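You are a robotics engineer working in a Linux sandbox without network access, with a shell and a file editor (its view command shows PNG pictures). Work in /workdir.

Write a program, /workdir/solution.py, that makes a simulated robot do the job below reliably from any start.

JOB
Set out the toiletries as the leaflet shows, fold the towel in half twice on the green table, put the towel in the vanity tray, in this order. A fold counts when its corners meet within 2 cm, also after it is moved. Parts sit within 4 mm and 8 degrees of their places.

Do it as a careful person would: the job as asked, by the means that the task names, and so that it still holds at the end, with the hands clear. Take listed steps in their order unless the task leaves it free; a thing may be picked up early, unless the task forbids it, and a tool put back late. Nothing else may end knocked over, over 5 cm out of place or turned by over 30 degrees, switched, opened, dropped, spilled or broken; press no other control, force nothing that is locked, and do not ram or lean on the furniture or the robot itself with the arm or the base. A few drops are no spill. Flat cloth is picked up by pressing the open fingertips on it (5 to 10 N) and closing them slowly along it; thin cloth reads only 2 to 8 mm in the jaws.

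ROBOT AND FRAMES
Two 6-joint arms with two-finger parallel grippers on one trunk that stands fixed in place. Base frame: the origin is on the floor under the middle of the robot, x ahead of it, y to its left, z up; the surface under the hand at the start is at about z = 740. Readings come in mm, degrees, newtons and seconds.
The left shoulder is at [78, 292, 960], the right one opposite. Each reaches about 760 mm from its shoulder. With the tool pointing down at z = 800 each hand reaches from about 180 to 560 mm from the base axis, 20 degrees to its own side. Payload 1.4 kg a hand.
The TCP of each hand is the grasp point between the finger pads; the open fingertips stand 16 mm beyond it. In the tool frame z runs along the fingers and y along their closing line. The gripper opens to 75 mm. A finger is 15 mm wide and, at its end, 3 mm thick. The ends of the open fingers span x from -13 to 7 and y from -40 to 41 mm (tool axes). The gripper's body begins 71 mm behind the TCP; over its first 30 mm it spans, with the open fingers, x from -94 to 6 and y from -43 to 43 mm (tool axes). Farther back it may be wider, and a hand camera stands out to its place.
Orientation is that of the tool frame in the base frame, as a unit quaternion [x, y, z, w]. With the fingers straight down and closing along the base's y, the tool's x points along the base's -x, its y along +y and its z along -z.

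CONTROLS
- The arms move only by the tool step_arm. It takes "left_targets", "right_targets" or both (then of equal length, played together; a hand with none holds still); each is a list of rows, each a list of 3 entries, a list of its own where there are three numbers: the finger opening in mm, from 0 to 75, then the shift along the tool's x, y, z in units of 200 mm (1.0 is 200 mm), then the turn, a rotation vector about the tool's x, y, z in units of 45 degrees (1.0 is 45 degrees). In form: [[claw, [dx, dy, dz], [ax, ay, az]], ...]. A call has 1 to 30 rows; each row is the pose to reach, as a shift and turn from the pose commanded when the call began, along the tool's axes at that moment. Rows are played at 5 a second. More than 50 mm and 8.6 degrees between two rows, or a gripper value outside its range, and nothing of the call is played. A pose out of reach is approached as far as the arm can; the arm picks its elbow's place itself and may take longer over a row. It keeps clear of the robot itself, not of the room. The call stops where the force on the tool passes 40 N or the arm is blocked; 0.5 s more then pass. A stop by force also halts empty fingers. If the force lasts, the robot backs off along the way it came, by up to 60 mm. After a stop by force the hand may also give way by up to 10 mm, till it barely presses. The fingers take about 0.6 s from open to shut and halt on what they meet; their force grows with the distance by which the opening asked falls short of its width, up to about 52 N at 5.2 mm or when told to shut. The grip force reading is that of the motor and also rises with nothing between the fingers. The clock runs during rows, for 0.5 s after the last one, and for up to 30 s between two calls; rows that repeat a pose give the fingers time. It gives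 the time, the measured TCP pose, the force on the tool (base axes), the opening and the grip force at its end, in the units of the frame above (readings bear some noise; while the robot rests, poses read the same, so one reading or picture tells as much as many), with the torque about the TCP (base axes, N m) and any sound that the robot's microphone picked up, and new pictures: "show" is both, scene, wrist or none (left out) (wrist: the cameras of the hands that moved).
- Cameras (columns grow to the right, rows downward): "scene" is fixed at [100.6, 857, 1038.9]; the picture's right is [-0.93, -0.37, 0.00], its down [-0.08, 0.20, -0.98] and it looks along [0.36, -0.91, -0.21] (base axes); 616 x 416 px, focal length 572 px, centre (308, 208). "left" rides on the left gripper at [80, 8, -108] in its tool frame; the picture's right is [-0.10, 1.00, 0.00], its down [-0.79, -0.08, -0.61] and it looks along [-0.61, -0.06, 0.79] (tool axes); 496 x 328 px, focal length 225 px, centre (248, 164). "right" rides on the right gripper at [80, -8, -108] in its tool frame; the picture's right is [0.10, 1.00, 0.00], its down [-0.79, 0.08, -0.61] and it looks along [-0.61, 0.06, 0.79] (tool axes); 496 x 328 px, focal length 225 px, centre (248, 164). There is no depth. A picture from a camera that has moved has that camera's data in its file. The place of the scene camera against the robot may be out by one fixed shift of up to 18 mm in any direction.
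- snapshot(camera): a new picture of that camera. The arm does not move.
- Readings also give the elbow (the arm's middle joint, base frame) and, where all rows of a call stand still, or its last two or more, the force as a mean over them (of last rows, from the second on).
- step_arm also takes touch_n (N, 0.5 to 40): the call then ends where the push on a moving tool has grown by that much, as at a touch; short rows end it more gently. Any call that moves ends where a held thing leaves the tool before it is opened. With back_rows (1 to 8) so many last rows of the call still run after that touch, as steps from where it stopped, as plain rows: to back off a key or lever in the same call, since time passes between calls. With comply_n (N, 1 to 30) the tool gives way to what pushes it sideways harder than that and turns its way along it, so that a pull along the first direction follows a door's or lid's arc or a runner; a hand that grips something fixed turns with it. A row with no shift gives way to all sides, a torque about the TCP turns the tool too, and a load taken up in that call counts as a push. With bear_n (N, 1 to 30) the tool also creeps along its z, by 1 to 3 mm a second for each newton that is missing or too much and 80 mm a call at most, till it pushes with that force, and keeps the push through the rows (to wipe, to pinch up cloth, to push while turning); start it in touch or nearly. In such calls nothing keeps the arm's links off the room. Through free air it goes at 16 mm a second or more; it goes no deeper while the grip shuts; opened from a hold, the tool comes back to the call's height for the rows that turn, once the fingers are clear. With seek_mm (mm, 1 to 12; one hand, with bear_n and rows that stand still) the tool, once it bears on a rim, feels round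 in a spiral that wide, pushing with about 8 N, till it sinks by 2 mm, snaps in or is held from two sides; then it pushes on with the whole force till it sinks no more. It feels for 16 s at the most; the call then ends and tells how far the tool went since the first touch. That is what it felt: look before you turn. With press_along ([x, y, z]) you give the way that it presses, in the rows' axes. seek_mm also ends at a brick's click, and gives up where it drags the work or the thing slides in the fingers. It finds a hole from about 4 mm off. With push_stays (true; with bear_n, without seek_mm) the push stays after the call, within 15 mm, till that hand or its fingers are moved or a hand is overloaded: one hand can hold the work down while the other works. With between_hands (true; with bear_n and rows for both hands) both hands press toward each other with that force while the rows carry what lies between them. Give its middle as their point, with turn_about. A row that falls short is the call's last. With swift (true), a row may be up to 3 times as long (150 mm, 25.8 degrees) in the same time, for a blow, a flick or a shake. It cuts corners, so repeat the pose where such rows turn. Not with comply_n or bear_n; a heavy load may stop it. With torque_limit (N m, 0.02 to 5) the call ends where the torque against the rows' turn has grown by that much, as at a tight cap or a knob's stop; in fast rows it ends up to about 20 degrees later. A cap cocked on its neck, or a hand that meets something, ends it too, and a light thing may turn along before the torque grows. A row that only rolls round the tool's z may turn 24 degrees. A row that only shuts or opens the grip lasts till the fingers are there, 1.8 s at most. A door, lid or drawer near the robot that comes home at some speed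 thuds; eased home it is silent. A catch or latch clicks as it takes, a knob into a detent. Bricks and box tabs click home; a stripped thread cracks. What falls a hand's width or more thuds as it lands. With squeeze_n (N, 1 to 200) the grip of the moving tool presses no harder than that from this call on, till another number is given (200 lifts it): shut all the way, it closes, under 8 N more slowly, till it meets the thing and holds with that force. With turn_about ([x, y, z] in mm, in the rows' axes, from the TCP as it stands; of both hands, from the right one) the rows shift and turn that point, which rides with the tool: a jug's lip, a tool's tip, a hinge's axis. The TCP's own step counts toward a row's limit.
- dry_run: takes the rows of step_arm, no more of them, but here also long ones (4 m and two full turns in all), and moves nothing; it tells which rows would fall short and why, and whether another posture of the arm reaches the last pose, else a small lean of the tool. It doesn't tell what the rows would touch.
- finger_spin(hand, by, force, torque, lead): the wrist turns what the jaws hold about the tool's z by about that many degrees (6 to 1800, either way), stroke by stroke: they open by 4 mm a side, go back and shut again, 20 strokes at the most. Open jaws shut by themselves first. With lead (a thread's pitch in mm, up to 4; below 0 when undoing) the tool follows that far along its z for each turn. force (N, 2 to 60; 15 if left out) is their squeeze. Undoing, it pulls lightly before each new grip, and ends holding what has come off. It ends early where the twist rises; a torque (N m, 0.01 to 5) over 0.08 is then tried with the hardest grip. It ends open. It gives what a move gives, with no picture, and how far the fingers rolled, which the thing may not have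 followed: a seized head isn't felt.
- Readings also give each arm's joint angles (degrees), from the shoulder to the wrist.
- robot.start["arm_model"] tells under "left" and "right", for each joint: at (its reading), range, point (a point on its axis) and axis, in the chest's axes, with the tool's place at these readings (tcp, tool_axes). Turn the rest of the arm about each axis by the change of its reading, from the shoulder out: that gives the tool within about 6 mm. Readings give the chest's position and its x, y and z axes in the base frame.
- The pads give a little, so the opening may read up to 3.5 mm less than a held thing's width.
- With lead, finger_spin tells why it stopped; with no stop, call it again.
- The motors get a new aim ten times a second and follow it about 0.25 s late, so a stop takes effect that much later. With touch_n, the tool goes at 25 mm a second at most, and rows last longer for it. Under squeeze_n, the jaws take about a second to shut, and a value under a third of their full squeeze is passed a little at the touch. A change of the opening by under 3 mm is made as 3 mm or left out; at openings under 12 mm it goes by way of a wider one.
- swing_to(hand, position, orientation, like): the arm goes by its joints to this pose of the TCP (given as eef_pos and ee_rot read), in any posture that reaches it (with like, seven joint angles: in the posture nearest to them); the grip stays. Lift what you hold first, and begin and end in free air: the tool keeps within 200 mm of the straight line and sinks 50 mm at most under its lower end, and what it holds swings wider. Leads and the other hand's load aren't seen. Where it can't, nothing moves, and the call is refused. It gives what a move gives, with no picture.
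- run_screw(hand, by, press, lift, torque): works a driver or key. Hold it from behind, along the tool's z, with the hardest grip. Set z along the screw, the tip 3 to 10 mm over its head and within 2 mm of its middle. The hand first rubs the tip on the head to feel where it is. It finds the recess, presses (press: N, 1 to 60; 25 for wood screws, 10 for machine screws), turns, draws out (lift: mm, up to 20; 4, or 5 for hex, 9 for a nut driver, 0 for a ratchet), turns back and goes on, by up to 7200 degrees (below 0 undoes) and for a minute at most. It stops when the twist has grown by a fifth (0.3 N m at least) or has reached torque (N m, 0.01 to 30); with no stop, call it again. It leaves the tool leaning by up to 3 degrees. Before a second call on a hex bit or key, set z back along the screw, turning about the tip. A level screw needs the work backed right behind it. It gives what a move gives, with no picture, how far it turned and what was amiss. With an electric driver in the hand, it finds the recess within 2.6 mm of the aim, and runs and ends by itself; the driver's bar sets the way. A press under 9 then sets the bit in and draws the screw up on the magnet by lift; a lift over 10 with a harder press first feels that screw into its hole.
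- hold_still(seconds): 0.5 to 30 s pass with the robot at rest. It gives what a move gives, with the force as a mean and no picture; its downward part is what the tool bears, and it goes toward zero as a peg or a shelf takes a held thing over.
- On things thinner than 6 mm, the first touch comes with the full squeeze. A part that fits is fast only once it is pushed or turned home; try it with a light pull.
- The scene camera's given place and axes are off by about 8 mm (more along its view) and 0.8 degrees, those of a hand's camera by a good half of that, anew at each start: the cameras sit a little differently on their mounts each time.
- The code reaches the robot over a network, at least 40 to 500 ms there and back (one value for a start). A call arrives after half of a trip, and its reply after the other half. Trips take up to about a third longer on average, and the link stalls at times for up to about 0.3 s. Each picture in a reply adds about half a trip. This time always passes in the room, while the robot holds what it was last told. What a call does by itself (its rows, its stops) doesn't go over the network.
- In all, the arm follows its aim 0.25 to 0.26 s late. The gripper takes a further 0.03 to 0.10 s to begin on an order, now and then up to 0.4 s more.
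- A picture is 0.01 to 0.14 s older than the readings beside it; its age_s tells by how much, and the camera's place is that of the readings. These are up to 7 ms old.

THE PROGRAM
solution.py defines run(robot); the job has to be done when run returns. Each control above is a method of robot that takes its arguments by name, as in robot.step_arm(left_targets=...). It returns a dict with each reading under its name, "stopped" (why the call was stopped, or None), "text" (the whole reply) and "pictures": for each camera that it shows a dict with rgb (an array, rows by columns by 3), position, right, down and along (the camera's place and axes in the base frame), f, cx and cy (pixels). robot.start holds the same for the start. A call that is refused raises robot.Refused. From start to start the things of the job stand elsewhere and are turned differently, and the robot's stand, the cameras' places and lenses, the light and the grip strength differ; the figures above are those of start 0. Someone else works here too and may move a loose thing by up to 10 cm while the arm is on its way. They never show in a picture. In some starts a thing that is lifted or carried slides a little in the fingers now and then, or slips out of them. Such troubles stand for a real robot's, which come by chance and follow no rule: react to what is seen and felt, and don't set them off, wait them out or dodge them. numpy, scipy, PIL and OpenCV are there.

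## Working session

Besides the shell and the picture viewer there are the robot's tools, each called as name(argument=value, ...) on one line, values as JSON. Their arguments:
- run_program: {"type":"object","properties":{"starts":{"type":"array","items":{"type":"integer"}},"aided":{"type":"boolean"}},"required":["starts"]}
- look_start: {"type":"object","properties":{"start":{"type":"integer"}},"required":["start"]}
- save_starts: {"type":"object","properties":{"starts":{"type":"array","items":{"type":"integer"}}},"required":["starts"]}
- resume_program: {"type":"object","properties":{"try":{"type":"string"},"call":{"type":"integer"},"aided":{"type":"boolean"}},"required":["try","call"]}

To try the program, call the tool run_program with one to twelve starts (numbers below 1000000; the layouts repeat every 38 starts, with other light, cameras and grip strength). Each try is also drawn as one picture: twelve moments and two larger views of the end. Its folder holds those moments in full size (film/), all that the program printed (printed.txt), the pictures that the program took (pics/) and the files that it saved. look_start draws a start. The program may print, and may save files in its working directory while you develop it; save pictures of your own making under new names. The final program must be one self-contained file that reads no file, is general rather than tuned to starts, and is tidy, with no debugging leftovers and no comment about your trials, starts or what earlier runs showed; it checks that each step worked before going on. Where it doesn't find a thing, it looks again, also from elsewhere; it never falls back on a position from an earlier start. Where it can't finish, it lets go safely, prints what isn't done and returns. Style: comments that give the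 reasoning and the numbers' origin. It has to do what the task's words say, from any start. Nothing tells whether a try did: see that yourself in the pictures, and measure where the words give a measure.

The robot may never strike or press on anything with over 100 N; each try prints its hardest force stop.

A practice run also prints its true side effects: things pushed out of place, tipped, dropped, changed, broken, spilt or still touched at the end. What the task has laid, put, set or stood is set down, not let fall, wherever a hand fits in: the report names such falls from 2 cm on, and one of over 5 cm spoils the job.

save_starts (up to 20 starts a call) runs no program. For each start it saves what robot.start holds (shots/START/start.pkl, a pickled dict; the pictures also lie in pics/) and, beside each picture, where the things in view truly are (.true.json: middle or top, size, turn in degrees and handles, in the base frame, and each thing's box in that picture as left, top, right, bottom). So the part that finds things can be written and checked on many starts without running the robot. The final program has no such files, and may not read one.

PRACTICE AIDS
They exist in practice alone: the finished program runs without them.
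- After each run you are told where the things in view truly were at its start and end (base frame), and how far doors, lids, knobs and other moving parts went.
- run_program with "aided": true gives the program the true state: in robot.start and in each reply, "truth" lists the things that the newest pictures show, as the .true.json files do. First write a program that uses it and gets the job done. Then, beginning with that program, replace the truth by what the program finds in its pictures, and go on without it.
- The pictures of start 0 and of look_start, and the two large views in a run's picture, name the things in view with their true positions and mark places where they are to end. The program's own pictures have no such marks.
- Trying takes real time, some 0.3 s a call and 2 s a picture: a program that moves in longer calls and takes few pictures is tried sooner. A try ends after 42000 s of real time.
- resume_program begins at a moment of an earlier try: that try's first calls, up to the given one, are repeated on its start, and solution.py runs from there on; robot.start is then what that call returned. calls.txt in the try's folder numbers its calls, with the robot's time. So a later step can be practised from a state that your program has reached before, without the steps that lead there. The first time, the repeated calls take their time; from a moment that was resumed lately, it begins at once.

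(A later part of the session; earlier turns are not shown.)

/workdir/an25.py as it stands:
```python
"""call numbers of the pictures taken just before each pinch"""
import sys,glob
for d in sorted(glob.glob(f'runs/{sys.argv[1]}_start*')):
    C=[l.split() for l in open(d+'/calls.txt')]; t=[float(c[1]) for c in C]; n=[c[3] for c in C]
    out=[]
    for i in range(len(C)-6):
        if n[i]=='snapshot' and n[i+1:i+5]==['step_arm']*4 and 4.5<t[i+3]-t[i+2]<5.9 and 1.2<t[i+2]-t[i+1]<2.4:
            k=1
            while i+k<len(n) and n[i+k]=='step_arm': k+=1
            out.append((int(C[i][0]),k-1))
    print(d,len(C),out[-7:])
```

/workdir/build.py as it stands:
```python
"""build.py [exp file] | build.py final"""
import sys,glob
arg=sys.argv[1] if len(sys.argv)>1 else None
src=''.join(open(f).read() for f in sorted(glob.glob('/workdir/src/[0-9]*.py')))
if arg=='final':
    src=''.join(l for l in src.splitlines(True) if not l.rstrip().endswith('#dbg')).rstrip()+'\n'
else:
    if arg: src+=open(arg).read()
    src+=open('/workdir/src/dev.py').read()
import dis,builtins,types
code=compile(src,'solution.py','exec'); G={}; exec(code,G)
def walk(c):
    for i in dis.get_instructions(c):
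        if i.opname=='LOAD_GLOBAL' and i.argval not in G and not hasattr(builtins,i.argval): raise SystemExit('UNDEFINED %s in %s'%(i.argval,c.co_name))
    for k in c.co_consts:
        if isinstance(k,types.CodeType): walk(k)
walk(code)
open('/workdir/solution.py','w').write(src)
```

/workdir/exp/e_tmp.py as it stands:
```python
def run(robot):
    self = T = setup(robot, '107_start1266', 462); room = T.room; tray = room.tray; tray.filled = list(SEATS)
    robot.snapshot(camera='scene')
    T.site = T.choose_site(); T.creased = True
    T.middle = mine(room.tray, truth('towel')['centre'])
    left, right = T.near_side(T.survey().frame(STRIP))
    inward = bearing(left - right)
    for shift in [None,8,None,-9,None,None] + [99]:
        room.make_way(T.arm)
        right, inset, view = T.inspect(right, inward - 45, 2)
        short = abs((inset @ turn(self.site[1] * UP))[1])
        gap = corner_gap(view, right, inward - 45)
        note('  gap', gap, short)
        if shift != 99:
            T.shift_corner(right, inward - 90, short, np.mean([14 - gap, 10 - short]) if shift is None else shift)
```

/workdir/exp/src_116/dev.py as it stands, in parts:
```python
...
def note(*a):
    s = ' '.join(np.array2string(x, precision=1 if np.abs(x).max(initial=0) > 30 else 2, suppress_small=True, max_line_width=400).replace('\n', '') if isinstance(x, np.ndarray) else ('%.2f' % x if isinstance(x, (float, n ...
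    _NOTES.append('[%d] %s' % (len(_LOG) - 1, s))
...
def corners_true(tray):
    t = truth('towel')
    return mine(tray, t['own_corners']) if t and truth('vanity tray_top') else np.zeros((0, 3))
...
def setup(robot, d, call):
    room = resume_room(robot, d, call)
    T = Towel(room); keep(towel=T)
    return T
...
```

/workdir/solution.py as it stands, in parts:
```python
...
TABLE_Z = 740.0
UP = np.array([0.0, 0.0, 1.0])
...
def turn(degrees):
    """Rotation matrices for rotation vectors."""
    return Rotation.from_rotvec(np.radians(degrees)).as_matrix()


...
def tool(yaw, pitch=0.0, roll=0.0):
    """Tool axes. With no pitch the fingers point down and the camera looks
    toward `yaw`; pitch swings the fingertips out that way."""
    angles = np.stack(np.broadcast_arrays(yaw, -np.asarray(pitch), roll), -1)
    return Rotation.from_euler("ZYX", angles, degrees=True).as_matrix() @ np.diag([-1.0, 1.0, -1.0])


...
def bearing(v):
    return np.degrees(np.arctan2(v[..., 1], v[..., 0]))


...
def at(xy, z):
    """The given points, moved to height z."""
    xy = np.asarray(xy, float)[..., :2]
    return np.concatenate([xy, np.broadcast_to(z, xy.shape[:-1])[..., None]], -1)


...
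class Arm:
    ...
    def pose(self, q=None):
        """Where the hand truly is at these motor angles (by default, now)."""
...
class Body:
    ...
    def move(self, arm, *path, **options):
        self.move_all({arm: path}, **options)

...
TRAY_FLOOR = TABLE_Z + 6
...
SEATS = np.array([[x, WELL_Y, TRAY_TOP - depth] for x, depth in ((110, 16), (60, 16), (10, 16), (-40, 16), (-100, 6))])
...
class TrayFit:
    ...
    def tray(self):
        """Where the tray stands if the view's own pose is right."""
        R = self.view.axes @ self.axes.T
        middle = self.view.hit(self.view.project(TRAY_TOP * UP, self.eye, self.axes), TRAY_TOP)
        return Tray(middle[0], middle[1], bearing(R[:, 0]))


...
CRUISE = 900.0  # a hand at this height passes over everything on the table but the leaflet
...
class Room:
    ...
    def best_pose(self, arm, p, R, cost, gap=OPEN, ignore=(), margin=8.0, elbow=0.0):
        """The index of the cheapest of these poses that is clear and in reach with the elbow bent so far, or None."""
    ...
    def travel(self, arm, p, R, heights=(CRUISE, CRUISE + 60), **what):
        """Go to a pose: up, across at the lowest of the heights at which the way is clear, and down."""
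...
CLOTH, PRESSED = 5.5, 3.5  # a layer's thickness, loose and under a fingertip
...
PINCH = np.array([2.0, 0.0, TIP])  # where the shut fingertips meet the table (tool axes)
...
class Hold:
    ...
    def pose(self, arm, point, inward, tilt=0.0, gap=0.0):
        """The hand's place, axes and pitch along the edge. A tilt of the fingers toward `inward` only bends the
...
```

View /tmp/m.png

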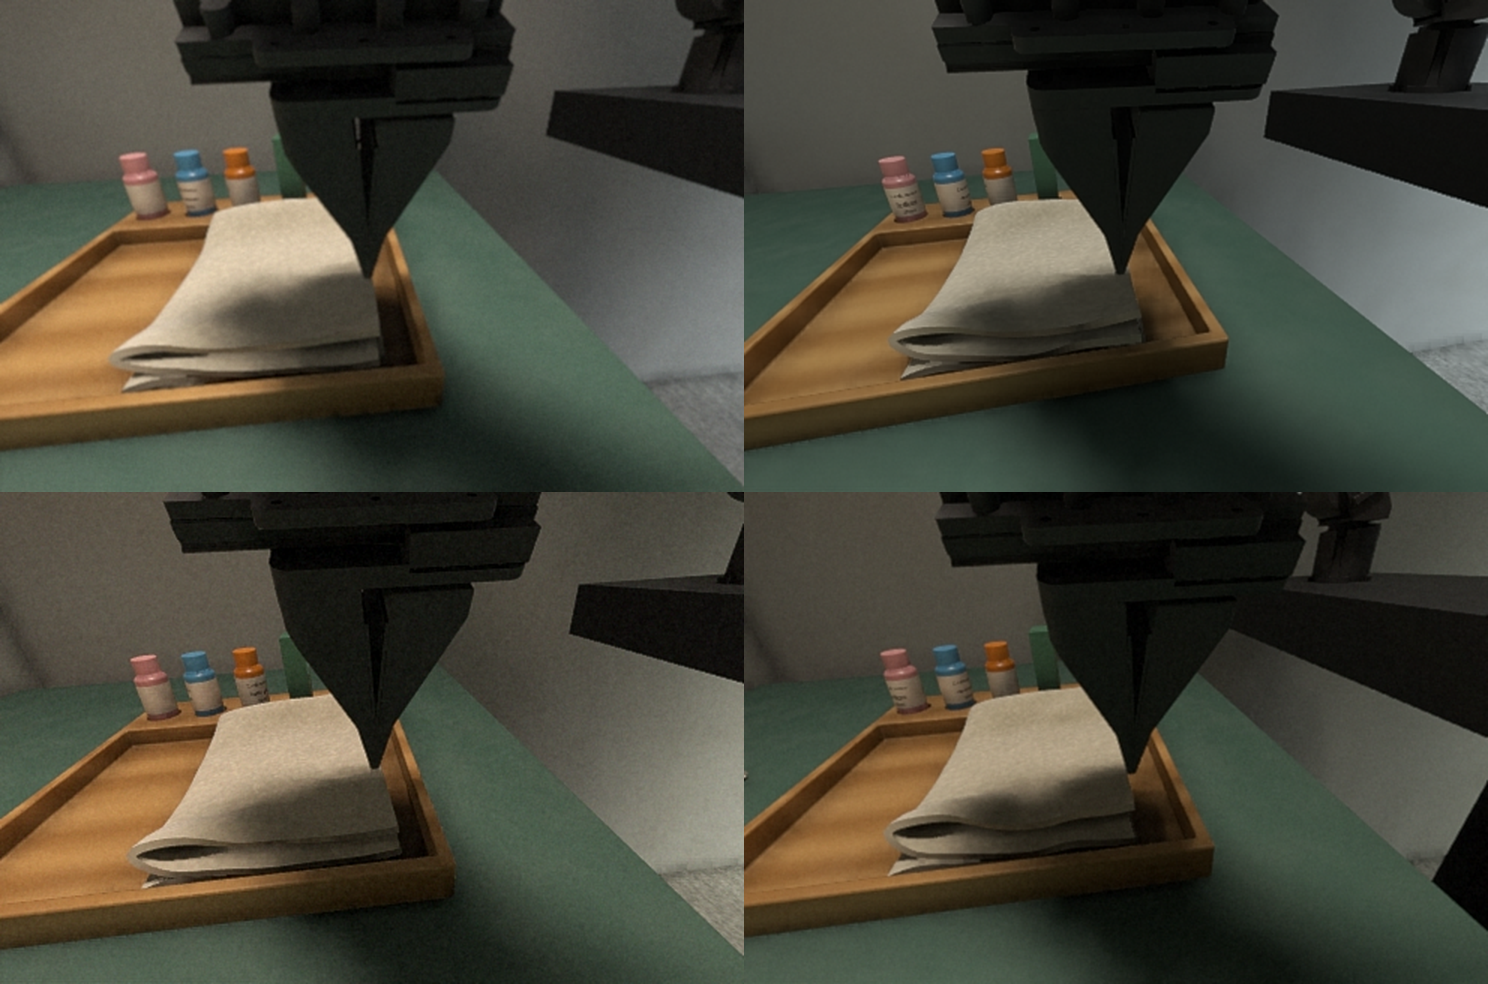

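```bash
cd /workdir && grep -HE "SMOOTHED" runs/112_start*/notes.txt | cut -c1-200; sed -n 1986,2005p solution.py; cat > exp/e40.py <<'EOF'
def pat(T, point, yaw, gap, press, shift=np.zeros(3)):
    arm, pitch = T.arm, np.arange(0, 76, 4)
    R = tool(yaw, pitch)
    best = T.room.best_pose(arm, point - R @ PINCH, R, pitch, gap, margin=6.0, elbow=36)
    p, R = point - R[best] @ PINCH, R[best]
    T.room.travel(arm, p + 60 * UP, R, (TABLE_Z + 90, CRUISE))
    T.body.move(arm, (p + 40 * UP, R, gap), (p + 10 * UP, R), speed=60)
    T.body.move(arm, (p, R), (p + shift, R), speed=40, press=press)
    note('  pat', pitch[best], arm.pose()[0] - p - shift)
    pk(T, 'pressed', 'scene', 'left')
    T.body.move(arm, (p + shift + 60 * UP, R), speed=60)
def run(robot):
    T = setup(robot, 'TRY', CALL); room = T.room; tray = room.tray; tray.filled = list(SEATS)
    M, axis = pk(T, 'BEFORE', 'scene', 'left'); T.axis = axis
    corner = corners_true(tray).mean(0)
    for a, b, press in ((-18, -22, 4.0), (-18, -50, 4.0), (-45, -22, 4.0), (-12, -15, 9.0)):
        point = at(corner + turn(axis * UP) @ [a, b, 0], TRAY_FLOOR + 4 * PRESSED)
        pat(T, point, bearing(point - T.arm.base), 16.0, press)
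        pk(T, 'PAT %d %d' % (a, b), 'scene', 'left')
EOF
```

```text
runs/112_start1266/notes.txt:[555] SMOOTHED mid [-35.  31.] axis 84 175 size 193 131 top 785.00 z0 8 [[-3,-5,22],[11,-10,19],[2,-5,6]] D 14
runs/112_start1277/notes.txt:[457] SMOOTHED mid [-37.  32.] axis 88 178 size 191 134 top 781.00 z0 9 [[1,3,23],[10,-3,17],[4,-2,7]] D 10
runs/112_start1278/notes.txt:[502] SMOOTHED mid [-38.  37.] axis 88 179 size 194 135 top 780.00 z0 12 [[-3,-1,24],[5,-2,20],[0,-2,11]] D 8
runs/112_start1279/notes.txt:[1319] SMOOTHED mid [-45.  29.] axis 94 -177 size 191 137 top 790.00 z0 25 [[12,-5,-17],[11,-4,-11],[16,3,1]] D 16
runs/112_start1279/notes.txt:[1331] SMOOTHED mid [-46.  33.] axis 93 -177 size 190 137 top 786.00 z0 26 [[2,-4,-18],[3,-3,-13],[12,2,-1]] D 12
runs/112_start1280/notes.txt:[742] SMOOTHED mid [-31.  29.] axis 87 178 size 188 136 top 785.00 z0 13 [[-2,-7,16],[12,-14,15],[2,0,6]] D 17
runs/112_start1281/notes.txt:[533] SMOOTHED mid [-41.  31.] axis 93 -175 size 191 135 top 785.00 z0 9 [[-3,2,18],[3,0,12],[0,-1,6]] D 6
runs/112_start1282/notes.txt:[580] SMOOTHED mid [-36.  27.] axis 88 179 size 190 134 top 787.00 z0 8 [[-7,5,19],[4,-1,12],[0,2,6]] D 12
runs/112_start1283/notes.txt:[533] SMOOTHED mid [-48.  26.] axis 93 -177 size 192 132 top 789.00 z0 9 [[-5,3,21],[9,0,12],[0,3,6]] D 14
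runs/112_start1283/notes.txt:[545] SMOOTHED mid [-48.  29.] axis 92 -178 size 192 132 top 787.00 z0 9 [[4,2,21],[15,-3,12],[1,3,6]] D 15
runs/112_start1284/notes.txt:[539] SMOOTHED mid [-34.  32.] axis 87 178 size 193 131 top 785.00 z0 11 [[-6,0,21],[7,-5,17],[0,1,6]] D 13
runs/112_start1285/notes.txt:[1441] SMOOTHED mid [-42.  24.] axis 91 -178 size 190 132 top 791.00 z0 9 [[-11,1,18],[6,0,13],[-1,4,6]] D 17
runs/112_start1285/notes.txt:[1453] SMOOTHED mid [-42.  26.] axis 91 -179 size 191 132 top 789.00 z0 9 [[-4,0,18],[12,-2,12],[-1,4,6]] D 16
runs/112_start1285/notes.txt:[1465] SMOOTHED mid [-42.  28.] axis 90 179 size 190 132 top 787.00 z0 9 [[3,-2,18],[14,-3,14],[0,4,6]] D 15
runs/112_start1286/notes.txt:[522] SMOOTHED mid [-43.  30.] axis 92 -176 size 192 135 top 785.00 z0 8 [[-4,-1,23],[8,-6,11],[1,0,7]] D 12
runs/112_start1288/notes.txt:[1688] SMOOTHED mid [-39.  35.] axis 138 -129 size 186 138 top 791.00 z0 33 [[12,-6,-24],[7,-5,-18],[10,-5,-6]] D 12
    def slide(self, points, turned=0.0, gap=26.0):
        """Lay the fingertips lightly on the cloth and take it along through these points, turning it so far."""
        arm, pitch, turns = self.arm, np.arange(0, 76, 4), np.linspace(-turned / 2, turned / 2, len(points))
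        for off in (0, 15, -15, 30, -30, 50, -50):
            poses = []
            for point, yaw in zip(points, bearing(points.mean(0) - arm.base) + off + turns):
                R = tool(yaw, pitch)
                best = self.room.best_pose(arm, point - R @ PINCH, R, pitch, gap, margin=6.0, elbow=36)
                poses += [] if best is None else [(point - R[best] @ PINCH, R[best])]
            if len(poses) == len(points):
                break
        else:
            raise Failure("a part of the towel is out of reach")
        p, R = poses[0]
        self.room.travel(arm, p + 90 * UP, R)
        self.body.move(arm, (p + 60 * UP, R, gap), (p, R), speed=90)
        self.body.move(arm, *poses[1:], speed=90, press=2.0)
        p, R = arm.pose()
        self.body.move(arm, (at(p, TABLE_Z + 120), R))
```

```bash
cd /workdir && sed 's/TRY/112_start1286/; s/CALL/522/' exp/e40.py > exp/e_tmp.py && python3 build.py exp/e_tmp.py && sed -n 518,524p runs/112_start1286/calls.txt
```

```text
518 985.8 s hold_still
519 986.2 s snapshot
520 987.8 s hold_still
521 988.1 s snapshot
522 988.7 s snapshot
523 990.9 s step_arm
524 996.1 s step_arm
```

resume_program(try="112_start1286", call=522, aided=true)

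```text
start 1286: the program ran to its end; ended at 1034 s after 34 calls; force stops 0; side effects: none; picture: runs/118_start1286/film.png
truly, at the start (base frame, mm): lotion bottle middle [415.0, 105.0, 779.0], turned -99.0 degrees; mouthwash bottle middle [497.0, 106.0, 779.0], turned 103.0 degrees; bath gel bottle middle [378.0, -181.0, 779.0], turned -125.0 degrees; dental kit middle [395.0, -283.0, 785.0], turned -49.0 degrees; wrapped soap middle [396.0, -374.0, 750.0], turned -94.0 degrees; towel middle [540.0, 283.0, 760.0], its own corners [[560.0, 322.0, 743.0], [590.0, 206.0, 744.0], [498.0, 155.0, 743.0], [482.0, 408.0, 743.0]], 34% lying open; green table top [680.0, 120.0, 740.0], turned -90.0 degrees; vanity tray top [570.0, -141.0, 746.0], turned -90.0 degrees; vanity tray middle [570.0, -175.0, 752.0], turned -90.0 degrees
truly, at the end (base frame, mm): lotion bottle middle [680.0, -278.0, 787.0], turned -148.0 degrees; mouthwash bottle middle [630.0, -278.0, 787.0], turned 56.0 degrees; bath gel bottle middle [581.0, -278.0, 787.0], turned -151.0 degrees; dental kit middle [529.0, -279.0, 793.0], turned -90.0 degrees; wrapped soap middle [469.0, -278.0, 768.0], turned -72.0 degrees; towel middle [527.0, -144.0, 759.0], its own corners [[457.0, -56.0, 749.0], [454.0, -57.0, 771.0], [461.0, -48.0, 760.0], [456.0, -54.0, 756.0]], 26% lying open; green table top [680.0, 120.0, 740.0], turned -90.0 degrees; vanity tray top [570.0, -141.0, 746.0], turned -90.0 degrees; vanity tray middle [570.0, -175.0, 752.0], turned -90.0 degrees; leaflet middle [867.0, -28.0, 873.0], turned -85.0 degrees
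```

```bash
cd /workdir && cp exp/final_116.txt solution.py; cat runs/118_start1286/notes.txt | cut -c1-200
```

```text
[524] BEFORE mid [-43.  30.] axis 92 -176 size 192 135 top 785.00 z0 8 [[-4,-1,23],[8,-6,11],[1,0,7]] D 12
[527]   pat 20 [-3.25  1.07 -0.41]
[529] pressed mid [-43.  30.] axis 92 -177 size 195 132 top 784.00 z0 7 [[-5,-2,16],[8,-5,6],[1,0,4]] D 13
[532] PAT -18 -22 mid [-43.  30.] axis 92 -177 size 194 132 top 784.00 z0 8 [[-3,0,23],[8,-5,11],[2,0,7]] D 12
[535]   pat 24 [-2.67  0.6   0.28]
[537] pressed mid [-43.  30.] axis 92 -176 size 192 134 top 784.00 z0 8 [[-2,-6,27],[8,-8,14],[2,-1,10]] D 11
[540] PAT -18 -50 mid [-43.  30.] axis 92 -177 size 194 132 top 784.00 z0 8 [[-3,0,24],[8,-5,11],[2,0,7]] D 12
[543]   pat 24 [-3.41  1.56 -0.46]
[545] pressed mid [-43.  30.] axis 92 -176 size 191 135 top 784.00 z0 8 [[-12,-4,33],[6,-5,15],[1,1,7]] D 18
[548] PAT -45 -22 mid [-43.  30.] axis 91 -177 size 194 131 top 784.00 z0 8 [[-3,1,23],[8,-5,11],[2,1,7]] D 12
[551]   pat 16 [-4.82  3.18 -5.44]
[553] pressed mid [-43.  31.] axis 91 -178 size 195 132 top 784.00 z0 6 [[-1,2,5],[9,-4,4],[2,1,2]] D 11
[556] PAT -12 -15 mid [-43.  31.] axis 91 -178 size 194 132 top 784.00 z0 8 [[-1,3,22],[8,-4,11],[2,1,7]] D 11
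[556] real 118.55 cpu 0.46
```

```bash
cd /workdir && python3 an25.py 117; python3 an25.py 112 | head -4; grep -E "FOLD1|pinched|FOLD2|hover| strip" runs/112_start1277/notes.txt | cut -c1-120
```

```text
runs/117_start1301 590 [(239, 7), (399, 5), (439, 10), (469, 10), (498, 5), (562, 9)]
runs/117_start1302 453 [(312, 5), (351, 5), (419, 9)]
runs/117_start1303 466 [(236, 7), (326, 5), (365, 5), (435, 9)]
runs/117_start1304 522 [(378, 5), (427, 5), (491, 9)]
runs/117_start1305 483 [(230, 7), (325, 5), (362, 10), (391, 5), (455, 9)]
runs/117_start1306 417 [(225, 7), (282, 5), (321, 5), (364, 7), (385, 9)]
runs/117_start1307 487 [(236, 7), (341, 5), (377, 5), (438, 9)]
runs/117_start1308 532 [(401, 5), (440, 5), (501, 9)]
runs/117_start1309 611 [(481, 5), (520, 5), (580, 9)]
runs/117_start1310 671 [(507, 5), (547, 10), (576, 5), (640, 9)]
runs/117_start1326 495 [(356, 5), (395, 5), (457, 9)]
runs/117_start1349 682 [(555, 5), (594, 5), (653, 9)]
runs/112_start1266 564 [(506, 7)]
runs/112_start1277 466 [(245, 7), (260, 7), (309, 4)]
runs/112_start1278 511 []
runs/112_start1279 1340 [(238, 7), (394, 7), (495, 7), (564, 7), (580, 7), (1269, 7)]
[317] hover [[246,173,8],[295,-212,4],[22,-242,3],[-20,148,3]]   D []
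[322] pinched [[246,173,8],[293,-214,4],[41,-243,10],[-1,141,12]] tips [[1,130,2],[38,-218,9]] D []
[337] FOLD1 [[-15,196,3],[-12,-194,3],[-12,-184,9],[-12,200,14]]   D [4, 10]
[350] strip [[-15,196,3],[-12,-194,3],[-12,-184,9],[-12,200,14]]   D [4, 10]
[365] pinched [[-15,196,3],[-6,-187,15],[-9,-176,22],[-12,200,14]] tips [[38,-164,5]] D [4, 12]
[374] FOLD2 [[-14,194,3],[-3,1,23],[1,13,12],[1,4,6]]   D [13]
[432] pinched mid [-44. 307.] axis 89 -179 size 189 130 top 782.00 z0 3 [[0,3,23],[13,-3,12],[4,-2,6]] D 14
```

```bash
cd /workdir && cp exp/probe.txt solution.py
```

```text
(no output)
```

resume_program(try="117_start1303", call=365, aided=true)

```text
start 1303: the program ran to its end; ended at 549 s after 1 calls; force stops 0; side effects: none; picture: runs/119_start1303/film.png
truly, at the start (base frame, mm): lotion bottle middle [330.0, -195.0, 779.0], turned 93.0 degrees; mouthwash bottle middle [295.0, -38.0, 779.0], turned -113.0 degrees; bath gel bottle middle [358.0, -44.0, 779.0], turned -7.0 degrees; dental kit middle [335.0, -323.0, 785.0], turned 57.0 degrees; wrapped soap middle [385.0, -432.0, 750.0], turned 158.0 degrees; towel middle [460.0, 178.0, 761.0], its own corners [[469.0, 211.0, 743.0], [531.0, 104.0, 743.0], [464.0, 73.0, 748.0], [368.0, 282.0, 743.0]], 31% lying open; green table top [630.0, 70.0, 740.0], turned -90.0 degrees; vanity tray top [520.0, -191.0, 746.0], turned -90.0 degrees; vanity tray middle [520.0, -225.0, 752.0], turned -90.0 degrees
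truly, at the end (base frame, mm): lotion bottle middle [630.0, -329.0, 787.0], turned 46.0 degrees; mouthwash bottle middle [579.0, -328.0, 787.0], turned -177.0 degrees; bath gel bottle middle [530.0, -328.0, 787.0], turned -44.0 degrees; dental kit middle [479.0, -327.0, 793.0], turned 90.0 degrees; wrapped soap middle [420.0, -328.0, 768.0], turned 179.0 degrees; towel middle [387.0, 261.0, 746.0], its own corners [[329.0, 453.0, 749.0], [312.0, 63.0, 743.0], [307.0, 75.0, 749.0], [330.0, 459.0, 756.0]], 52% lying open; green table top [630.0, 70.0, 740.0], turned -90.0 degrees; vanity tray top [520.0, -191.0, 746.0], turned -90.0 degrees; vanity tray middle [520.0, -225.0, 752.0], turned -90.0 degrees
stopped: None 
gaps 47.6 42.8 [264.9, -417.0, 1000.3]
[[329.0, 453.0, 749.0], [312.0, 63.0, 743.0], [307.0, 75.0, 749.0], [330.0, 459.0, 756.0]] [387.0, 261.0, 746.0] 759.0
```

resume_program(try="117_start1305", call=391, aided=true)

```text
start 1305: the program ran to its end; ended at 642 s after 1 calls; force stops 0; side effects: none; picture: runs/120_start1305/film.png
truly, at the start (base frame, mm): lotion bottle middle [270.0, 115.0, 779.0], turned -143.0 degrees; mouthwash bottle middle [284.0, -80.0, 779.0], turned -58.0 degrees; bath gel bottle middle [272.0, -160.0, 779.0], turned 47.0 degrees; dental kit middle [286.0, -343.0, 785.0], turned 84.0 degrees; wrapped soap middle [260.0, -235.0, 750.0], turned -89.0 degrees; towel middle [490.0, 289.0, 761.0], its own corners [[498.0, 322.0, 743.0], [557.0, 204.0, 743.0], [498.0, 183.0, 768.0], [399.0, 400.0, 743.0]], 30% lying open; green table top [580.0, 170.0, 740.0], turned -90.0 degrees; vanity tray top [470.0, -91.0, 746.0], turned -90.0 degrees; vanity tray middle [470.0, -125.0, 752.0],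 turned -90.0 degrees
truly, at the end (base frame, mm): lotion bottle middle [581.0, -228.0, 787.0], turned 162.0 degrees; mouthwash bottle middle [531.0, -229.0, 787.0], turned -117.0 degrees; bath gel bottle middle [479.0, -229.0, 787.0], turned 4.0 degrees; dental kit middle [431.0, -229.0, 793.0], turned 90.0 degrees; wrapped soap middle [371.0, -229.0, 768.0], turned -154.0 degrees; towel middle [366.0, 268.0, 746.0], its own corners [[307.0, 465.0, 746.0], [298.0, 69.0, 743.0], [297.0, 78.0, 753.0], [305.0, 464.0, 756.0]], 52% lying open; green table top [580.0, 170.0, 740.0], turned -90.0 degrees; vanity tray top [470.0, -91.0, 746.0], turned -90.0 degrees; vanity tray middle [470.0, -125.0, 752.0], turned -90.0 degrees; leaflet middle [775.0, 69.0, 873.0], turned -85.0 degrees
stopped: None 
gaps 48.4 42.6 [291.4, -340.4, 1000.3]
[[307.0, 465.0, 746.0], [298.0, 69.0, 743.0], [297.0, 78.0, 753.0], [305.0, 464.0, 756.0]] [366.0, 268.0, 746.0] 758.0
```

resume_program(try="117_start1306", call=321, aided=true)

```text
start 1306: the program ran to its end; ended at 519 s after 1 calls; force stops 0; side effects: none; picture: runs/121_start1306/film.png
truly, at the start (base frame, mm): lotion bottle middle [405.0, 69.0, 779.0], turned -114.0 degrees; mouthwash bottle middle [339.0, -371.0, 779.0], turned -129.0 degrees; bath gel bottle middle [312.0, -265.0, 779.0], turned 114.0 degrees; dental kit middle [335.0, -155.0, 785.0], turned -96.0 degrees; wrapped soap middle [453.0, -19.0, 750.0], turned 155.0 degrees; towel middle [496.0, 232.0, 763.0], its own corners [[497.0, 270.0, 743.0], [568.0, 167.0, 744.0], [500.0, 126.0, 768.0], [399.0, 317.0, 743.0]], 28% lying open; green table top [630.0, 70.0, 740.0], turned -90.0 degrees; vanity tray top [520.0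, -191.0, 746.0], turned -90.0 degrees; vanity tray middle [520.0, -225.0, 752.0], turned -90.0 degrees
truly, at the end (base frame, mm): lotion bottle middle [629.0, -328.0, 787.0], turned -156.0 degrees; mouthwash bottle middle [580.0, -328.0, 787.0], turned -97.0 degrees; bath gel bottle middle [531.0, -329.0, 787.0], turned 80.0 degrees; dental kit middle [481.0, -329.0, 793.0], turned -89.0 degrees; wrapped soap middle [419.0, -330.0, 768.0], turned 113.0 degrees; towel middle [395.0, 256.0, 746.0], its own corners [[328.0, 447.0, 743.0], [334.0, 54.0, 743.0], [333.0, 65.0, 749.0], [328.0, 453.0, 753.0]], 52% lying open; green table top [630.0, 70.0, 740.0], turned -90.0 degrees; vanity tray top [520.0, -191.0, 746.0], turned -90.0 degrees; vanity tray middle [520.0, -225.0, 752.0], turned -90.0 degrees; leaflet middle [811.0, -21.0, 873.0], turned -82.0 degrees
stopped: None 
gaps 47.8 42.8 [264.8, -416.9, 1001.1]
[[328.0, 447.0, 743.0], [334.0, 54.0, 743.0], [333.0, 65.0, 749.0], [328.0, 453.0, 753.0]] [395.0, 256.0, 746.0] 757.0
```

resume_program(try="117_start1326", call=395, aided=true)

```text
start 1326: the program ran to its end; ended at 725 s after 1 calls; force stops 0; side effects: none; picture: runs/122_start1326/film.png
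truly, at the start (base frame, mm): lotion bottle middle [498.0, 31.0, 779.0], turned -170.0 degrees; mouthwash bottle middle [346.0, 171.0, 779.0], turned -61.0 degrees; bath gel bottle middle [416.0, 131.0, 779.0], turned 146.0 degrees; dental kit middle [448.0, 84.0, 785.0], turned 20.0 degrees; wrapped soap middle [630.0, -22.0, 750.0], turned -7.0 degrees; towel middle [227.0, 544.0, 760.0], its own corners [[207.0, 569.0, 743.0], [317.0, 527.0, 743.0], [287.0, 434.0, 745.0], [108.0, 564.0, 743.0]], 31% lying open; green table top [431.0, 530.0, 740.0], turned -45.0 degrees; vanity tray top [538.0, 268.0, 746.0], turned -45.0 degrees; leaflet middle [693.0, 540.0, 873.0], turned -50.0 degrees; vanity tray middle [562.0, 244.0, 752.0], turned -45.0 degrees
truly, at the end (base frame, mm): lotion bottle middle [712.0, 248.0, 787.0], turned 152.0 degrees; mouthwash bottle middle [679.0, 214.0, 787.0], turned -13.0 degrees; bath gel bottle middle [643.0, 179.0, 787.0], turned -168.0 degrees; dental kit middle [606.0, 142.0, 793.0], turned 136.0 degrees; wrapped soap middle [565.0, 99.0, 768.0], turned 53.0 degrees; towel middle [266.0, 498.0, 746.0], its own corners [[136.0, 655.0, 746.0], [275.0, 288.0, 743.0], [272.0, 299.0, 749.0], [136.0, 660.0, 753.0]], 52% lying open; green table top [431.0, 530.0, 740.0], turned -45.0 degrees; vanity tray top [538.0, 268.0, 746.0], turned -45.0 degrees; vanity tray middle [562.0, 244.0, 752.0], turned -45.0 degrees; leaflet middle [693.0, 540.0, 873.0], turned -50.0 degrees
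stopped: None 
gaps 47.5 42.6 [280.8, -219.1, 1000.2]
[[136.0, 655.0, 746.0], [275.0, 288.0, 743.0], [272.0, 299.0, 749.0], [136.0, 660.0, 753.0]] [266.0, 498.0, 746.0] 760.0
```

```bash
cd /workdir && cp exp/final_116.txt solution.py
```

```text
(no output)
```

```bash
cd /workdir && cp exp/probe.txt solution.py
```

```text
(no output)
```

resume_program(try="117_start1304", call=427, aided=true)

```text
start 1304: the program ran to its end; ended at 714 s after 1 calls; force stops 0; side effects: none; picture: runs/123_start1304/film.png
truly, at the start (base frame, mm): lotion bottle middle [290.0, 30.0, 779.0], turned -125.0 degrees; mouthwash bottle middle [487.0, 19.0, 779.0], turned 154.0 degrees; bath gel bottle middle [298.0, -378.0, 779.0], turned -109.0 degrees; dental kit middle [380.0, -458.0, 785.0], turned -127.0 degrees; wrapped soap middle [368.0, -540.0, 750.0], turned -67.0 degrees; towel middle [415.0, 198.0, 761.0], its own corners [[430.0, 236.0, 743.0], [464.0, 119.0, 744.0], [377.0, 79.0, 743.0], [354.0, 315.0, 743.0]], 31% lying open; green table top [580.0, 20.0, 740.0], turned -90.0 degrees; vanity tray top [470.0, -241.0, 746.0], turned -90.0 degrees; vanity tray middle [470.0, -275.0, 752.0], turned -90.0 degrees
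truly, at the end (base frame, mm): lotion bottle middle [579.0, -378.0, 787.0], turned 163.0 degrees; mouthwash bottle middle [530.0, -378.0, 787.0], turned 98.0 degrees; bath gel bottle middle [481.0, -378.0, 787.0], turned -99.0 degrees; dental kit middle [431.0, -379.0, 793.0], turned -90.0 degrees; wrapped soap middle [369.0, -379.0, 768.0], turned -41.0 degrees; towel middle [345.0, 266.0, 746.0], its own corners [[284.0, 458.0, 749.0], [275.0, 65.0, 743.0], [271.0, 81.0, 749.0], [286.0, 465.0, 755.0]], 53% lying open; green table top [580.0, 20.0, 740.0], turned -90.0 degrees; vanity tray top [470.0, -241.0, 746.0], turned -90.0 degrees; vanity tray middle [470.0, -275.0, 752.0], turned -90.0 degrees
stopped: None 
gaps 47.6 0.0 [266.2, -419.3, 999.7]
[[284.0, 458.0, 749.0], [275.0, 65.0, 743.0], [271.0, 81.0, 749.0], [286.0, 465.0, 755.0]] [345.0, 266.0, 746.0] 759.0
```

resume_program(try="117_start1307", call=377, aided=true)

```text
start 1307: the program ran to its end; ended at 584 s after 1 calls; force stops 0; side effects: none; picture: runs/124_start1307/film.png
truly, at the start (base frame, mm): lotion bottle middle [565.0, 114.0, 779.0], turned 4.0 degrees; mouthwash bottle middle [372.0, -79.0, 779.0], turned -161.0 degrees; bath gel bottle middle [460.0, -393.0, 779.0], turned -28.0 degrees; dental kit middle [347.0, -332.0, 785.0], turned -27.0 degrees; wrapped soap middle [381.0, -211.0, 750.0], turned -54.0 degrees; towel middle [590.0, 283.0, 762.0], its own corners [[591.0, 318.0, 743.0], [655.0, 212.0, 744.0], [584.0, 178.0, 767.0], [499.0, 371.0, 743.0]], 27% lying open; vanity tray top [570.0, -141.0, 746.0], turned -90.0 degrees; vanity tray middle [570.0, -175.0, 752.0], turned -90.0 degrees
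truly, at the end (base frame, mm): lotion bottle middle [680.0, -279.0, 787.0], turned -34.0 degrees; mouthwash bottle middle [629.0, -279.0, 787.0], turned 158.0 degrees; dental kit middle [529.0, -279.0, 793.0], turned -91.0 degrees; wrapped soap middle [469.0, -280.0, 768.0], turned -66.0 degrees; towel middle [444.0, 217.0, 746.0], its own corners [[365.0, 409.0, 743.0], [398.0, 12.0, 743.0], [396.0, 26.0, 756.0], [366.0, 409.0, 754.0]], 52% lying open; green table top [680.0, 120.0, 740.0], turned -90.0 degrees; vanity tray top [570.0, -141.0, 746.0], turned -90.0 degrees; vanity tray middle [570.0, -175.0, 752.0], turned -90.0 degrees; leaflet middle [882.0, 37.0, 873.0], turned -79.0 degrees
stopped: None 
gaps 47.5 43.2 [281.8, -380.6, 1001.2]
[[365.0, 409.0, 743.0], [398.0, 12.0, 743.0], [396.0, 26.0, 756.0], [366.0, 409.0, 754.0]] [444.0, 217.0, 746.0] 761.0
```

resume_program(try="117_start1308", call=440, aided=true)

```text
start 1308: the program ran to its end; ended at 693 s after 1 calls; force stops 0; side effects: none; picture: runs/125_start1308/film.png
truly, at the start (base frame, mm): lotion bottle middle [335.0, 105.0, 779.0], turned 105.0 degrees; mouthwash bottle middle [391.0, 128.0, 779.0], turned -112.0 degrees; bath gel bottle middle [267.0, -137.0, 779.0], turned -45.0 degrees; dental kit middle [266.0, -340.0, 785.0], turned 44.0 degrees; wrapped soap middle [391.0, -355.0, 750.0], turned -179.0 degrees; towel middle [445.0, 325.0, 762.0], its own corners [[455.0, 360.0, 743.0], [507.0, 245.0, 744.0], [432.0, 222.0, 775.0], [371.0, 429.0, 743.0]], 28% lying open; green table top [580.0, 120.0, 740.0], turned -90.0 degrees; vanity tray top [470.0, -141.0, 746.0], turned -90.0 degrees; vanity tray middle [470.0, -175.0, 752.0], turned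 -90.0 degrees
truly, at the end (base frame, mm): lotion bottle middle [579.0, -279.0, 787.0], turned 54.0 degrees; mouthwash bottle middle [529.0, -278.0, 787.0], turned -162.0 degrees; bath gel bottle middle [479.0, -279.0, 787.0], turned -77.0 degrees; dental kit middle [431.0, -278.0, 793.0], turned 90.0 degrees; wrapped soap middle [371.0, -278.0, 768.0], turned -120.0 degrees; towel middle [361.0, 245.0, 746.0], its own corners [[328.0, 450.0, 743.0], [261.0, 60.0, 743.0], [262.0, 71.0, 749.0], [329.0, 450.0, 753.0]], 52% lying open; green table top [580.0, 120.0, 740.0], turned -90.0 degrees; vanity tray top [470.0, -141.0, 746.0], turned -90.0 degrees; vanity tray middle [470.0, -175.0, 752.0], turned -90.0 degrees
stopped: None 
gaps 47.9 43.1 [280.2, -381.0, 999.1]
[[328.0, 450.0, 743.0], [261.0, 60.0, 743.0], [262.0, 71.0, 749.0], [329.0, 450.0, 753.0]] [361.0, 245.0, 746.0] 758.0
```

resume_program(try="117_start1309", call=520, aided=true)

```text
start 1309: the program ran to its end; ended at 921 s after 1 calls; force stops 0; side effects: none; picture: runs/126_start1309/film.png
truly, at the start (base frame, mm): lotion bottle middle [343.0, 144.0, 779.0], turned -38.0 degrees; mouthwash bottle middle [360.0, -269.0, 779.0], turned 141.0 degrees; bath gel bottle middle [286.0, 198.0, 779.0], turned 143.0 degrees; dental kit middle [213.0, -78.0, 785.0], turned -50.0 degrees; wrapped soap middle [214.0, -268.0, 750.0], turned 136.0 degrees; towel middle [309.0, 397.0, 760.0], its own corners [[325.0, 437.0, 743.0], [358.0, 317.0, 744.0], [266.0, 276.0, 743.0], [247.0, 525.0, 743.0]], 32% lying open; green table top [530.0, 220.0, 740.0], turned -90.0 degrees; vanity tray top [420.0, -41.0, 746.0], turned -90.0 degrees; vanity tray middle [420.0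, -75.0, 752.0], turned -90.0 degrees; leaflet middle [702.0, 84.0, 873.0], turned -97.0 degrees
truly, at the end (base frame, mm): lotion bottle middle [529.0, -178.0, 787.0], turned -86.0 degrees; mouthwash bottle middle [479.0, -178.0, 787.0], turned -117.0 degrees; bath gel bottle middle [430.0, -179.0, 787.0], turned 90.0 degrees; dental kit middle [379.0, -179.0, 793.0], turned -90.0 degrees; wrapped soap middle [321.0, -179.0, 768.0], turned -66.0 degrees; towel middle [323.0, 320.0, 746.0], its own corners [[250.0, 514.0, 743.0], [258.0, 119.0, 743.0], [259.0, 133.0, 753.0], [252.0, 511.0, 753.0]], 53% lying open; green table top [530.0, 220.0, 740.0], turned -90.0 degrees; vanity tray top [420.0, -41.0, 746.0], turned -90.0 degrees; vanity tray middle [420.0, -75.0, 752.0], turned -90.0 degrees; leaflet middle [702.0, 84.0, 873.0], turned -97.0 degrees
stopped: None 
gaps 47.7 42.7 [294.7, -320.7, 1001.9]
[[250.0, 514.0, 743.0], [258.0, 119.0, 743.0], [259.0, 133.0, 753.0], [252.0, 511.0, 753.0]] [323.0, 320.0, 746.0] 759.0
```

resume_program(try="117_start1310", call=576, aided=true)

```text
start 1310: the program ran to its end; ended at 954 s after 1 calls; force stops 0; side effects: none; picture: runs/127_start1310/film.png
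truly, at the start (base frame, mm): lotion bottle middle [430.0, 13.0, 779.0], turned 128.0 degrees; mouthwash bottle middle [344.0, -117.0, 779.0], turned 152.0 degrees; bath gel bottle middle [405.0, -411.0, 779.0], turned -161.0 degrees; dental kit middle [360.0, -515.0, 785.0], turned 126.0 degrees; wrapped soap middle [334.0, -284.0, 750.0], turned 35.0 degrees; towel middle [524.0, 188.0, 762.0], its own corners [[514.0, 224.0, 743.0], [621.0, 156.0, 743.0], [572.0, 96.0, 769.0], [410.0, 230.0, 743.0]], 28% lying open; green table top [630.0, 70.0, 740.0], turned -90.0 degrees; vanity tray top [520.0, -191.0, 746.0], turned -90.0 degrees; vanity tray middle [520.0, -225.0, 752.0], turned -90.0 degrees
truly, at the end (base frame, mm): lotion bottle middle [629.0, -329.0, 787.0], turned 88.0 degrees; mouthwash bottle middle [580.0, -329.0, 787.0], turned 123.0 degrees; bath gel bottle middle [531.0, -328.0, 787.0], turned -135.0 degrees; dental kit middle [479.0, -329.0, 793.0], turned 90.0 degrees; wrapped soap middle [421.0, -329.0, 768.0], turned 52.0 degrees; towel middle [392.0, 256.0, 746.0], its own corners [[338.0, 455.0, 743.0], [312.0, 61.0, 743.0], [308.0, 72.0, 753.0], [341.0, 455.0, 754.0]], 52% lying open; green table top [630.0, 70.0, 740.0], turned -90.0 degrees; vanity tray top [520.0, -191.0, 746.0], turned -90.0 degrees; vanity tray middle [520.0, -225.0, 752.0], turned -90.0 degrees
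stopped: None 
gaps 48.2 43.2 [263.7, -417.8, 999.9]
[[338.0, 455.0, 743.0], [312.0, 61.0, 743.0], [308.0, 72.0, 753.0], [341.0, 455.0, 754.0]] [392.0, 256.0, 746.0] 761.0
```

resume_program(try="117_start1349", call=594, aided=true)

```text
start 1349: the program ran to its end; ended at 968 s after 1 calls; force stops 0; side effects: none; picture: runs/128_start1349/film.png
truly, at the start (base frame, mm): lotion bottle middle [235.0, 246.0, 779.0], turned -159.0 degrees; mouthwash bottle middle [397.0, 120.0, 779.0], turned -100.0 degrees; bath gel bottle middle [389.0, 295.0, 779.0], turned -135.0 degrees; dental kit middle [433.0, 68.0, 785.0], turned -46.0 degrees; wrapped soap middle [536.0, -25.0, 750.0], turned -45.0 degrees; towel middle [313.0, 524.0, 761.0], its own corners [[291.0, 548.0, 743.0], [411.0, 520.0, 744.0], [382.0, 443.0, 765.0], [192.0, 518.0, 743.0]], 29% lying open; green table top [466.0, 495.0, 740.0], turned -45.0 degrees; vanity tray top [573.0, 233.0, 746.0], turned -45.0 degrees; leaflet middle [668.0, 507.0, 873.0], turned -48.0 degrees; vanity tray middle [597.0, 209.0, 752.0], turned -45.0 degrees
truly, at the end (base frame, mm): lotion bottle middle [749.0, 214.0, 787.0], turned -173.0 degrees; mouthwash bottle middle [714.0, 178.0, 787.0], turned -71.0 degrees; bath gel bottle middle [677.0, 142.0, 787.0], turned -129.0 degrees; dental kit middle [642.0, 107.0, 793.0], turned -43.0 degrees; wrapped soap middle [601.0, 66.0, 768.0], turned -48.0 degrees; towel middle [281.0, 443.0, 746.0], its own corners [[151.0, 601.0, 743.0], [288.0, 235.0, 743.0], [282.0, 245.0, 749.0], [151.0, 603.0, 753.0]], 52% lying open; green table top [466.0, 495.0, 740.0], turned -45.0 degrees; vanity tray top [574.0, 233.0, 746.0], turned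 -45.0 degrees; vanity tray middle [598.0, 209.0, 752.0], turned -45.0 degrees; leaflet middle [668.0, 507.0, 873.0], turned -48.0 degrees
stopped: None 
gaps 48.4 42.7 [288.5, -238.2, 999.1]
[[151.0, 601.0, 743.0], [288.0, 235.0, 743.0], [282.0, 245.0, 749.0], [151.0, 603.0, 753.0]] [281.0, 443.0, 746.0] 757.0
```

```bash
cd /workdir && cp exp/final_116.txt solution.py
```

```text
(no output)
```

```bash
cd /workdir && cmp solution.py runs/117_start1349/solution.py && echo "solution.py = tested version"; grep -nE "truth|open\(|pickle|dbg|print\(|start [0-9]|trial" solution.py; python3 - <<'EOF'
from PIL import Image, ImageDraw
import glob,os
for run in ('116','117'):
    ds=sorted(glob.glob('runs/%s_start*'%run))
    W=Image.new('RGB',(11*180,12*130))
    for j,d in enumerate(ds):
        fs=sorted(glob.glob(d+'/film/*.png'))[1:]
        for i,f in enumerate(fs):
            im=Image.open(f).convert('RGB').crop((110,110,510,400)).resize((180,130),Image.LANCZOS)
            ImageDraw.Draw(im).text((2,1),d[-4:]+' '+os.path.basename(f)[3:-4],fill=(255,255,0))
            W.paste(im,(i*180,j*130))
    W.save('/tmp/f%s.png'%run)
EOF
```

```text
solution.py = tested version
2354:        print("Stopped, since %s. Not done: %s." % (failure, "; ".join(to_do)))
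```

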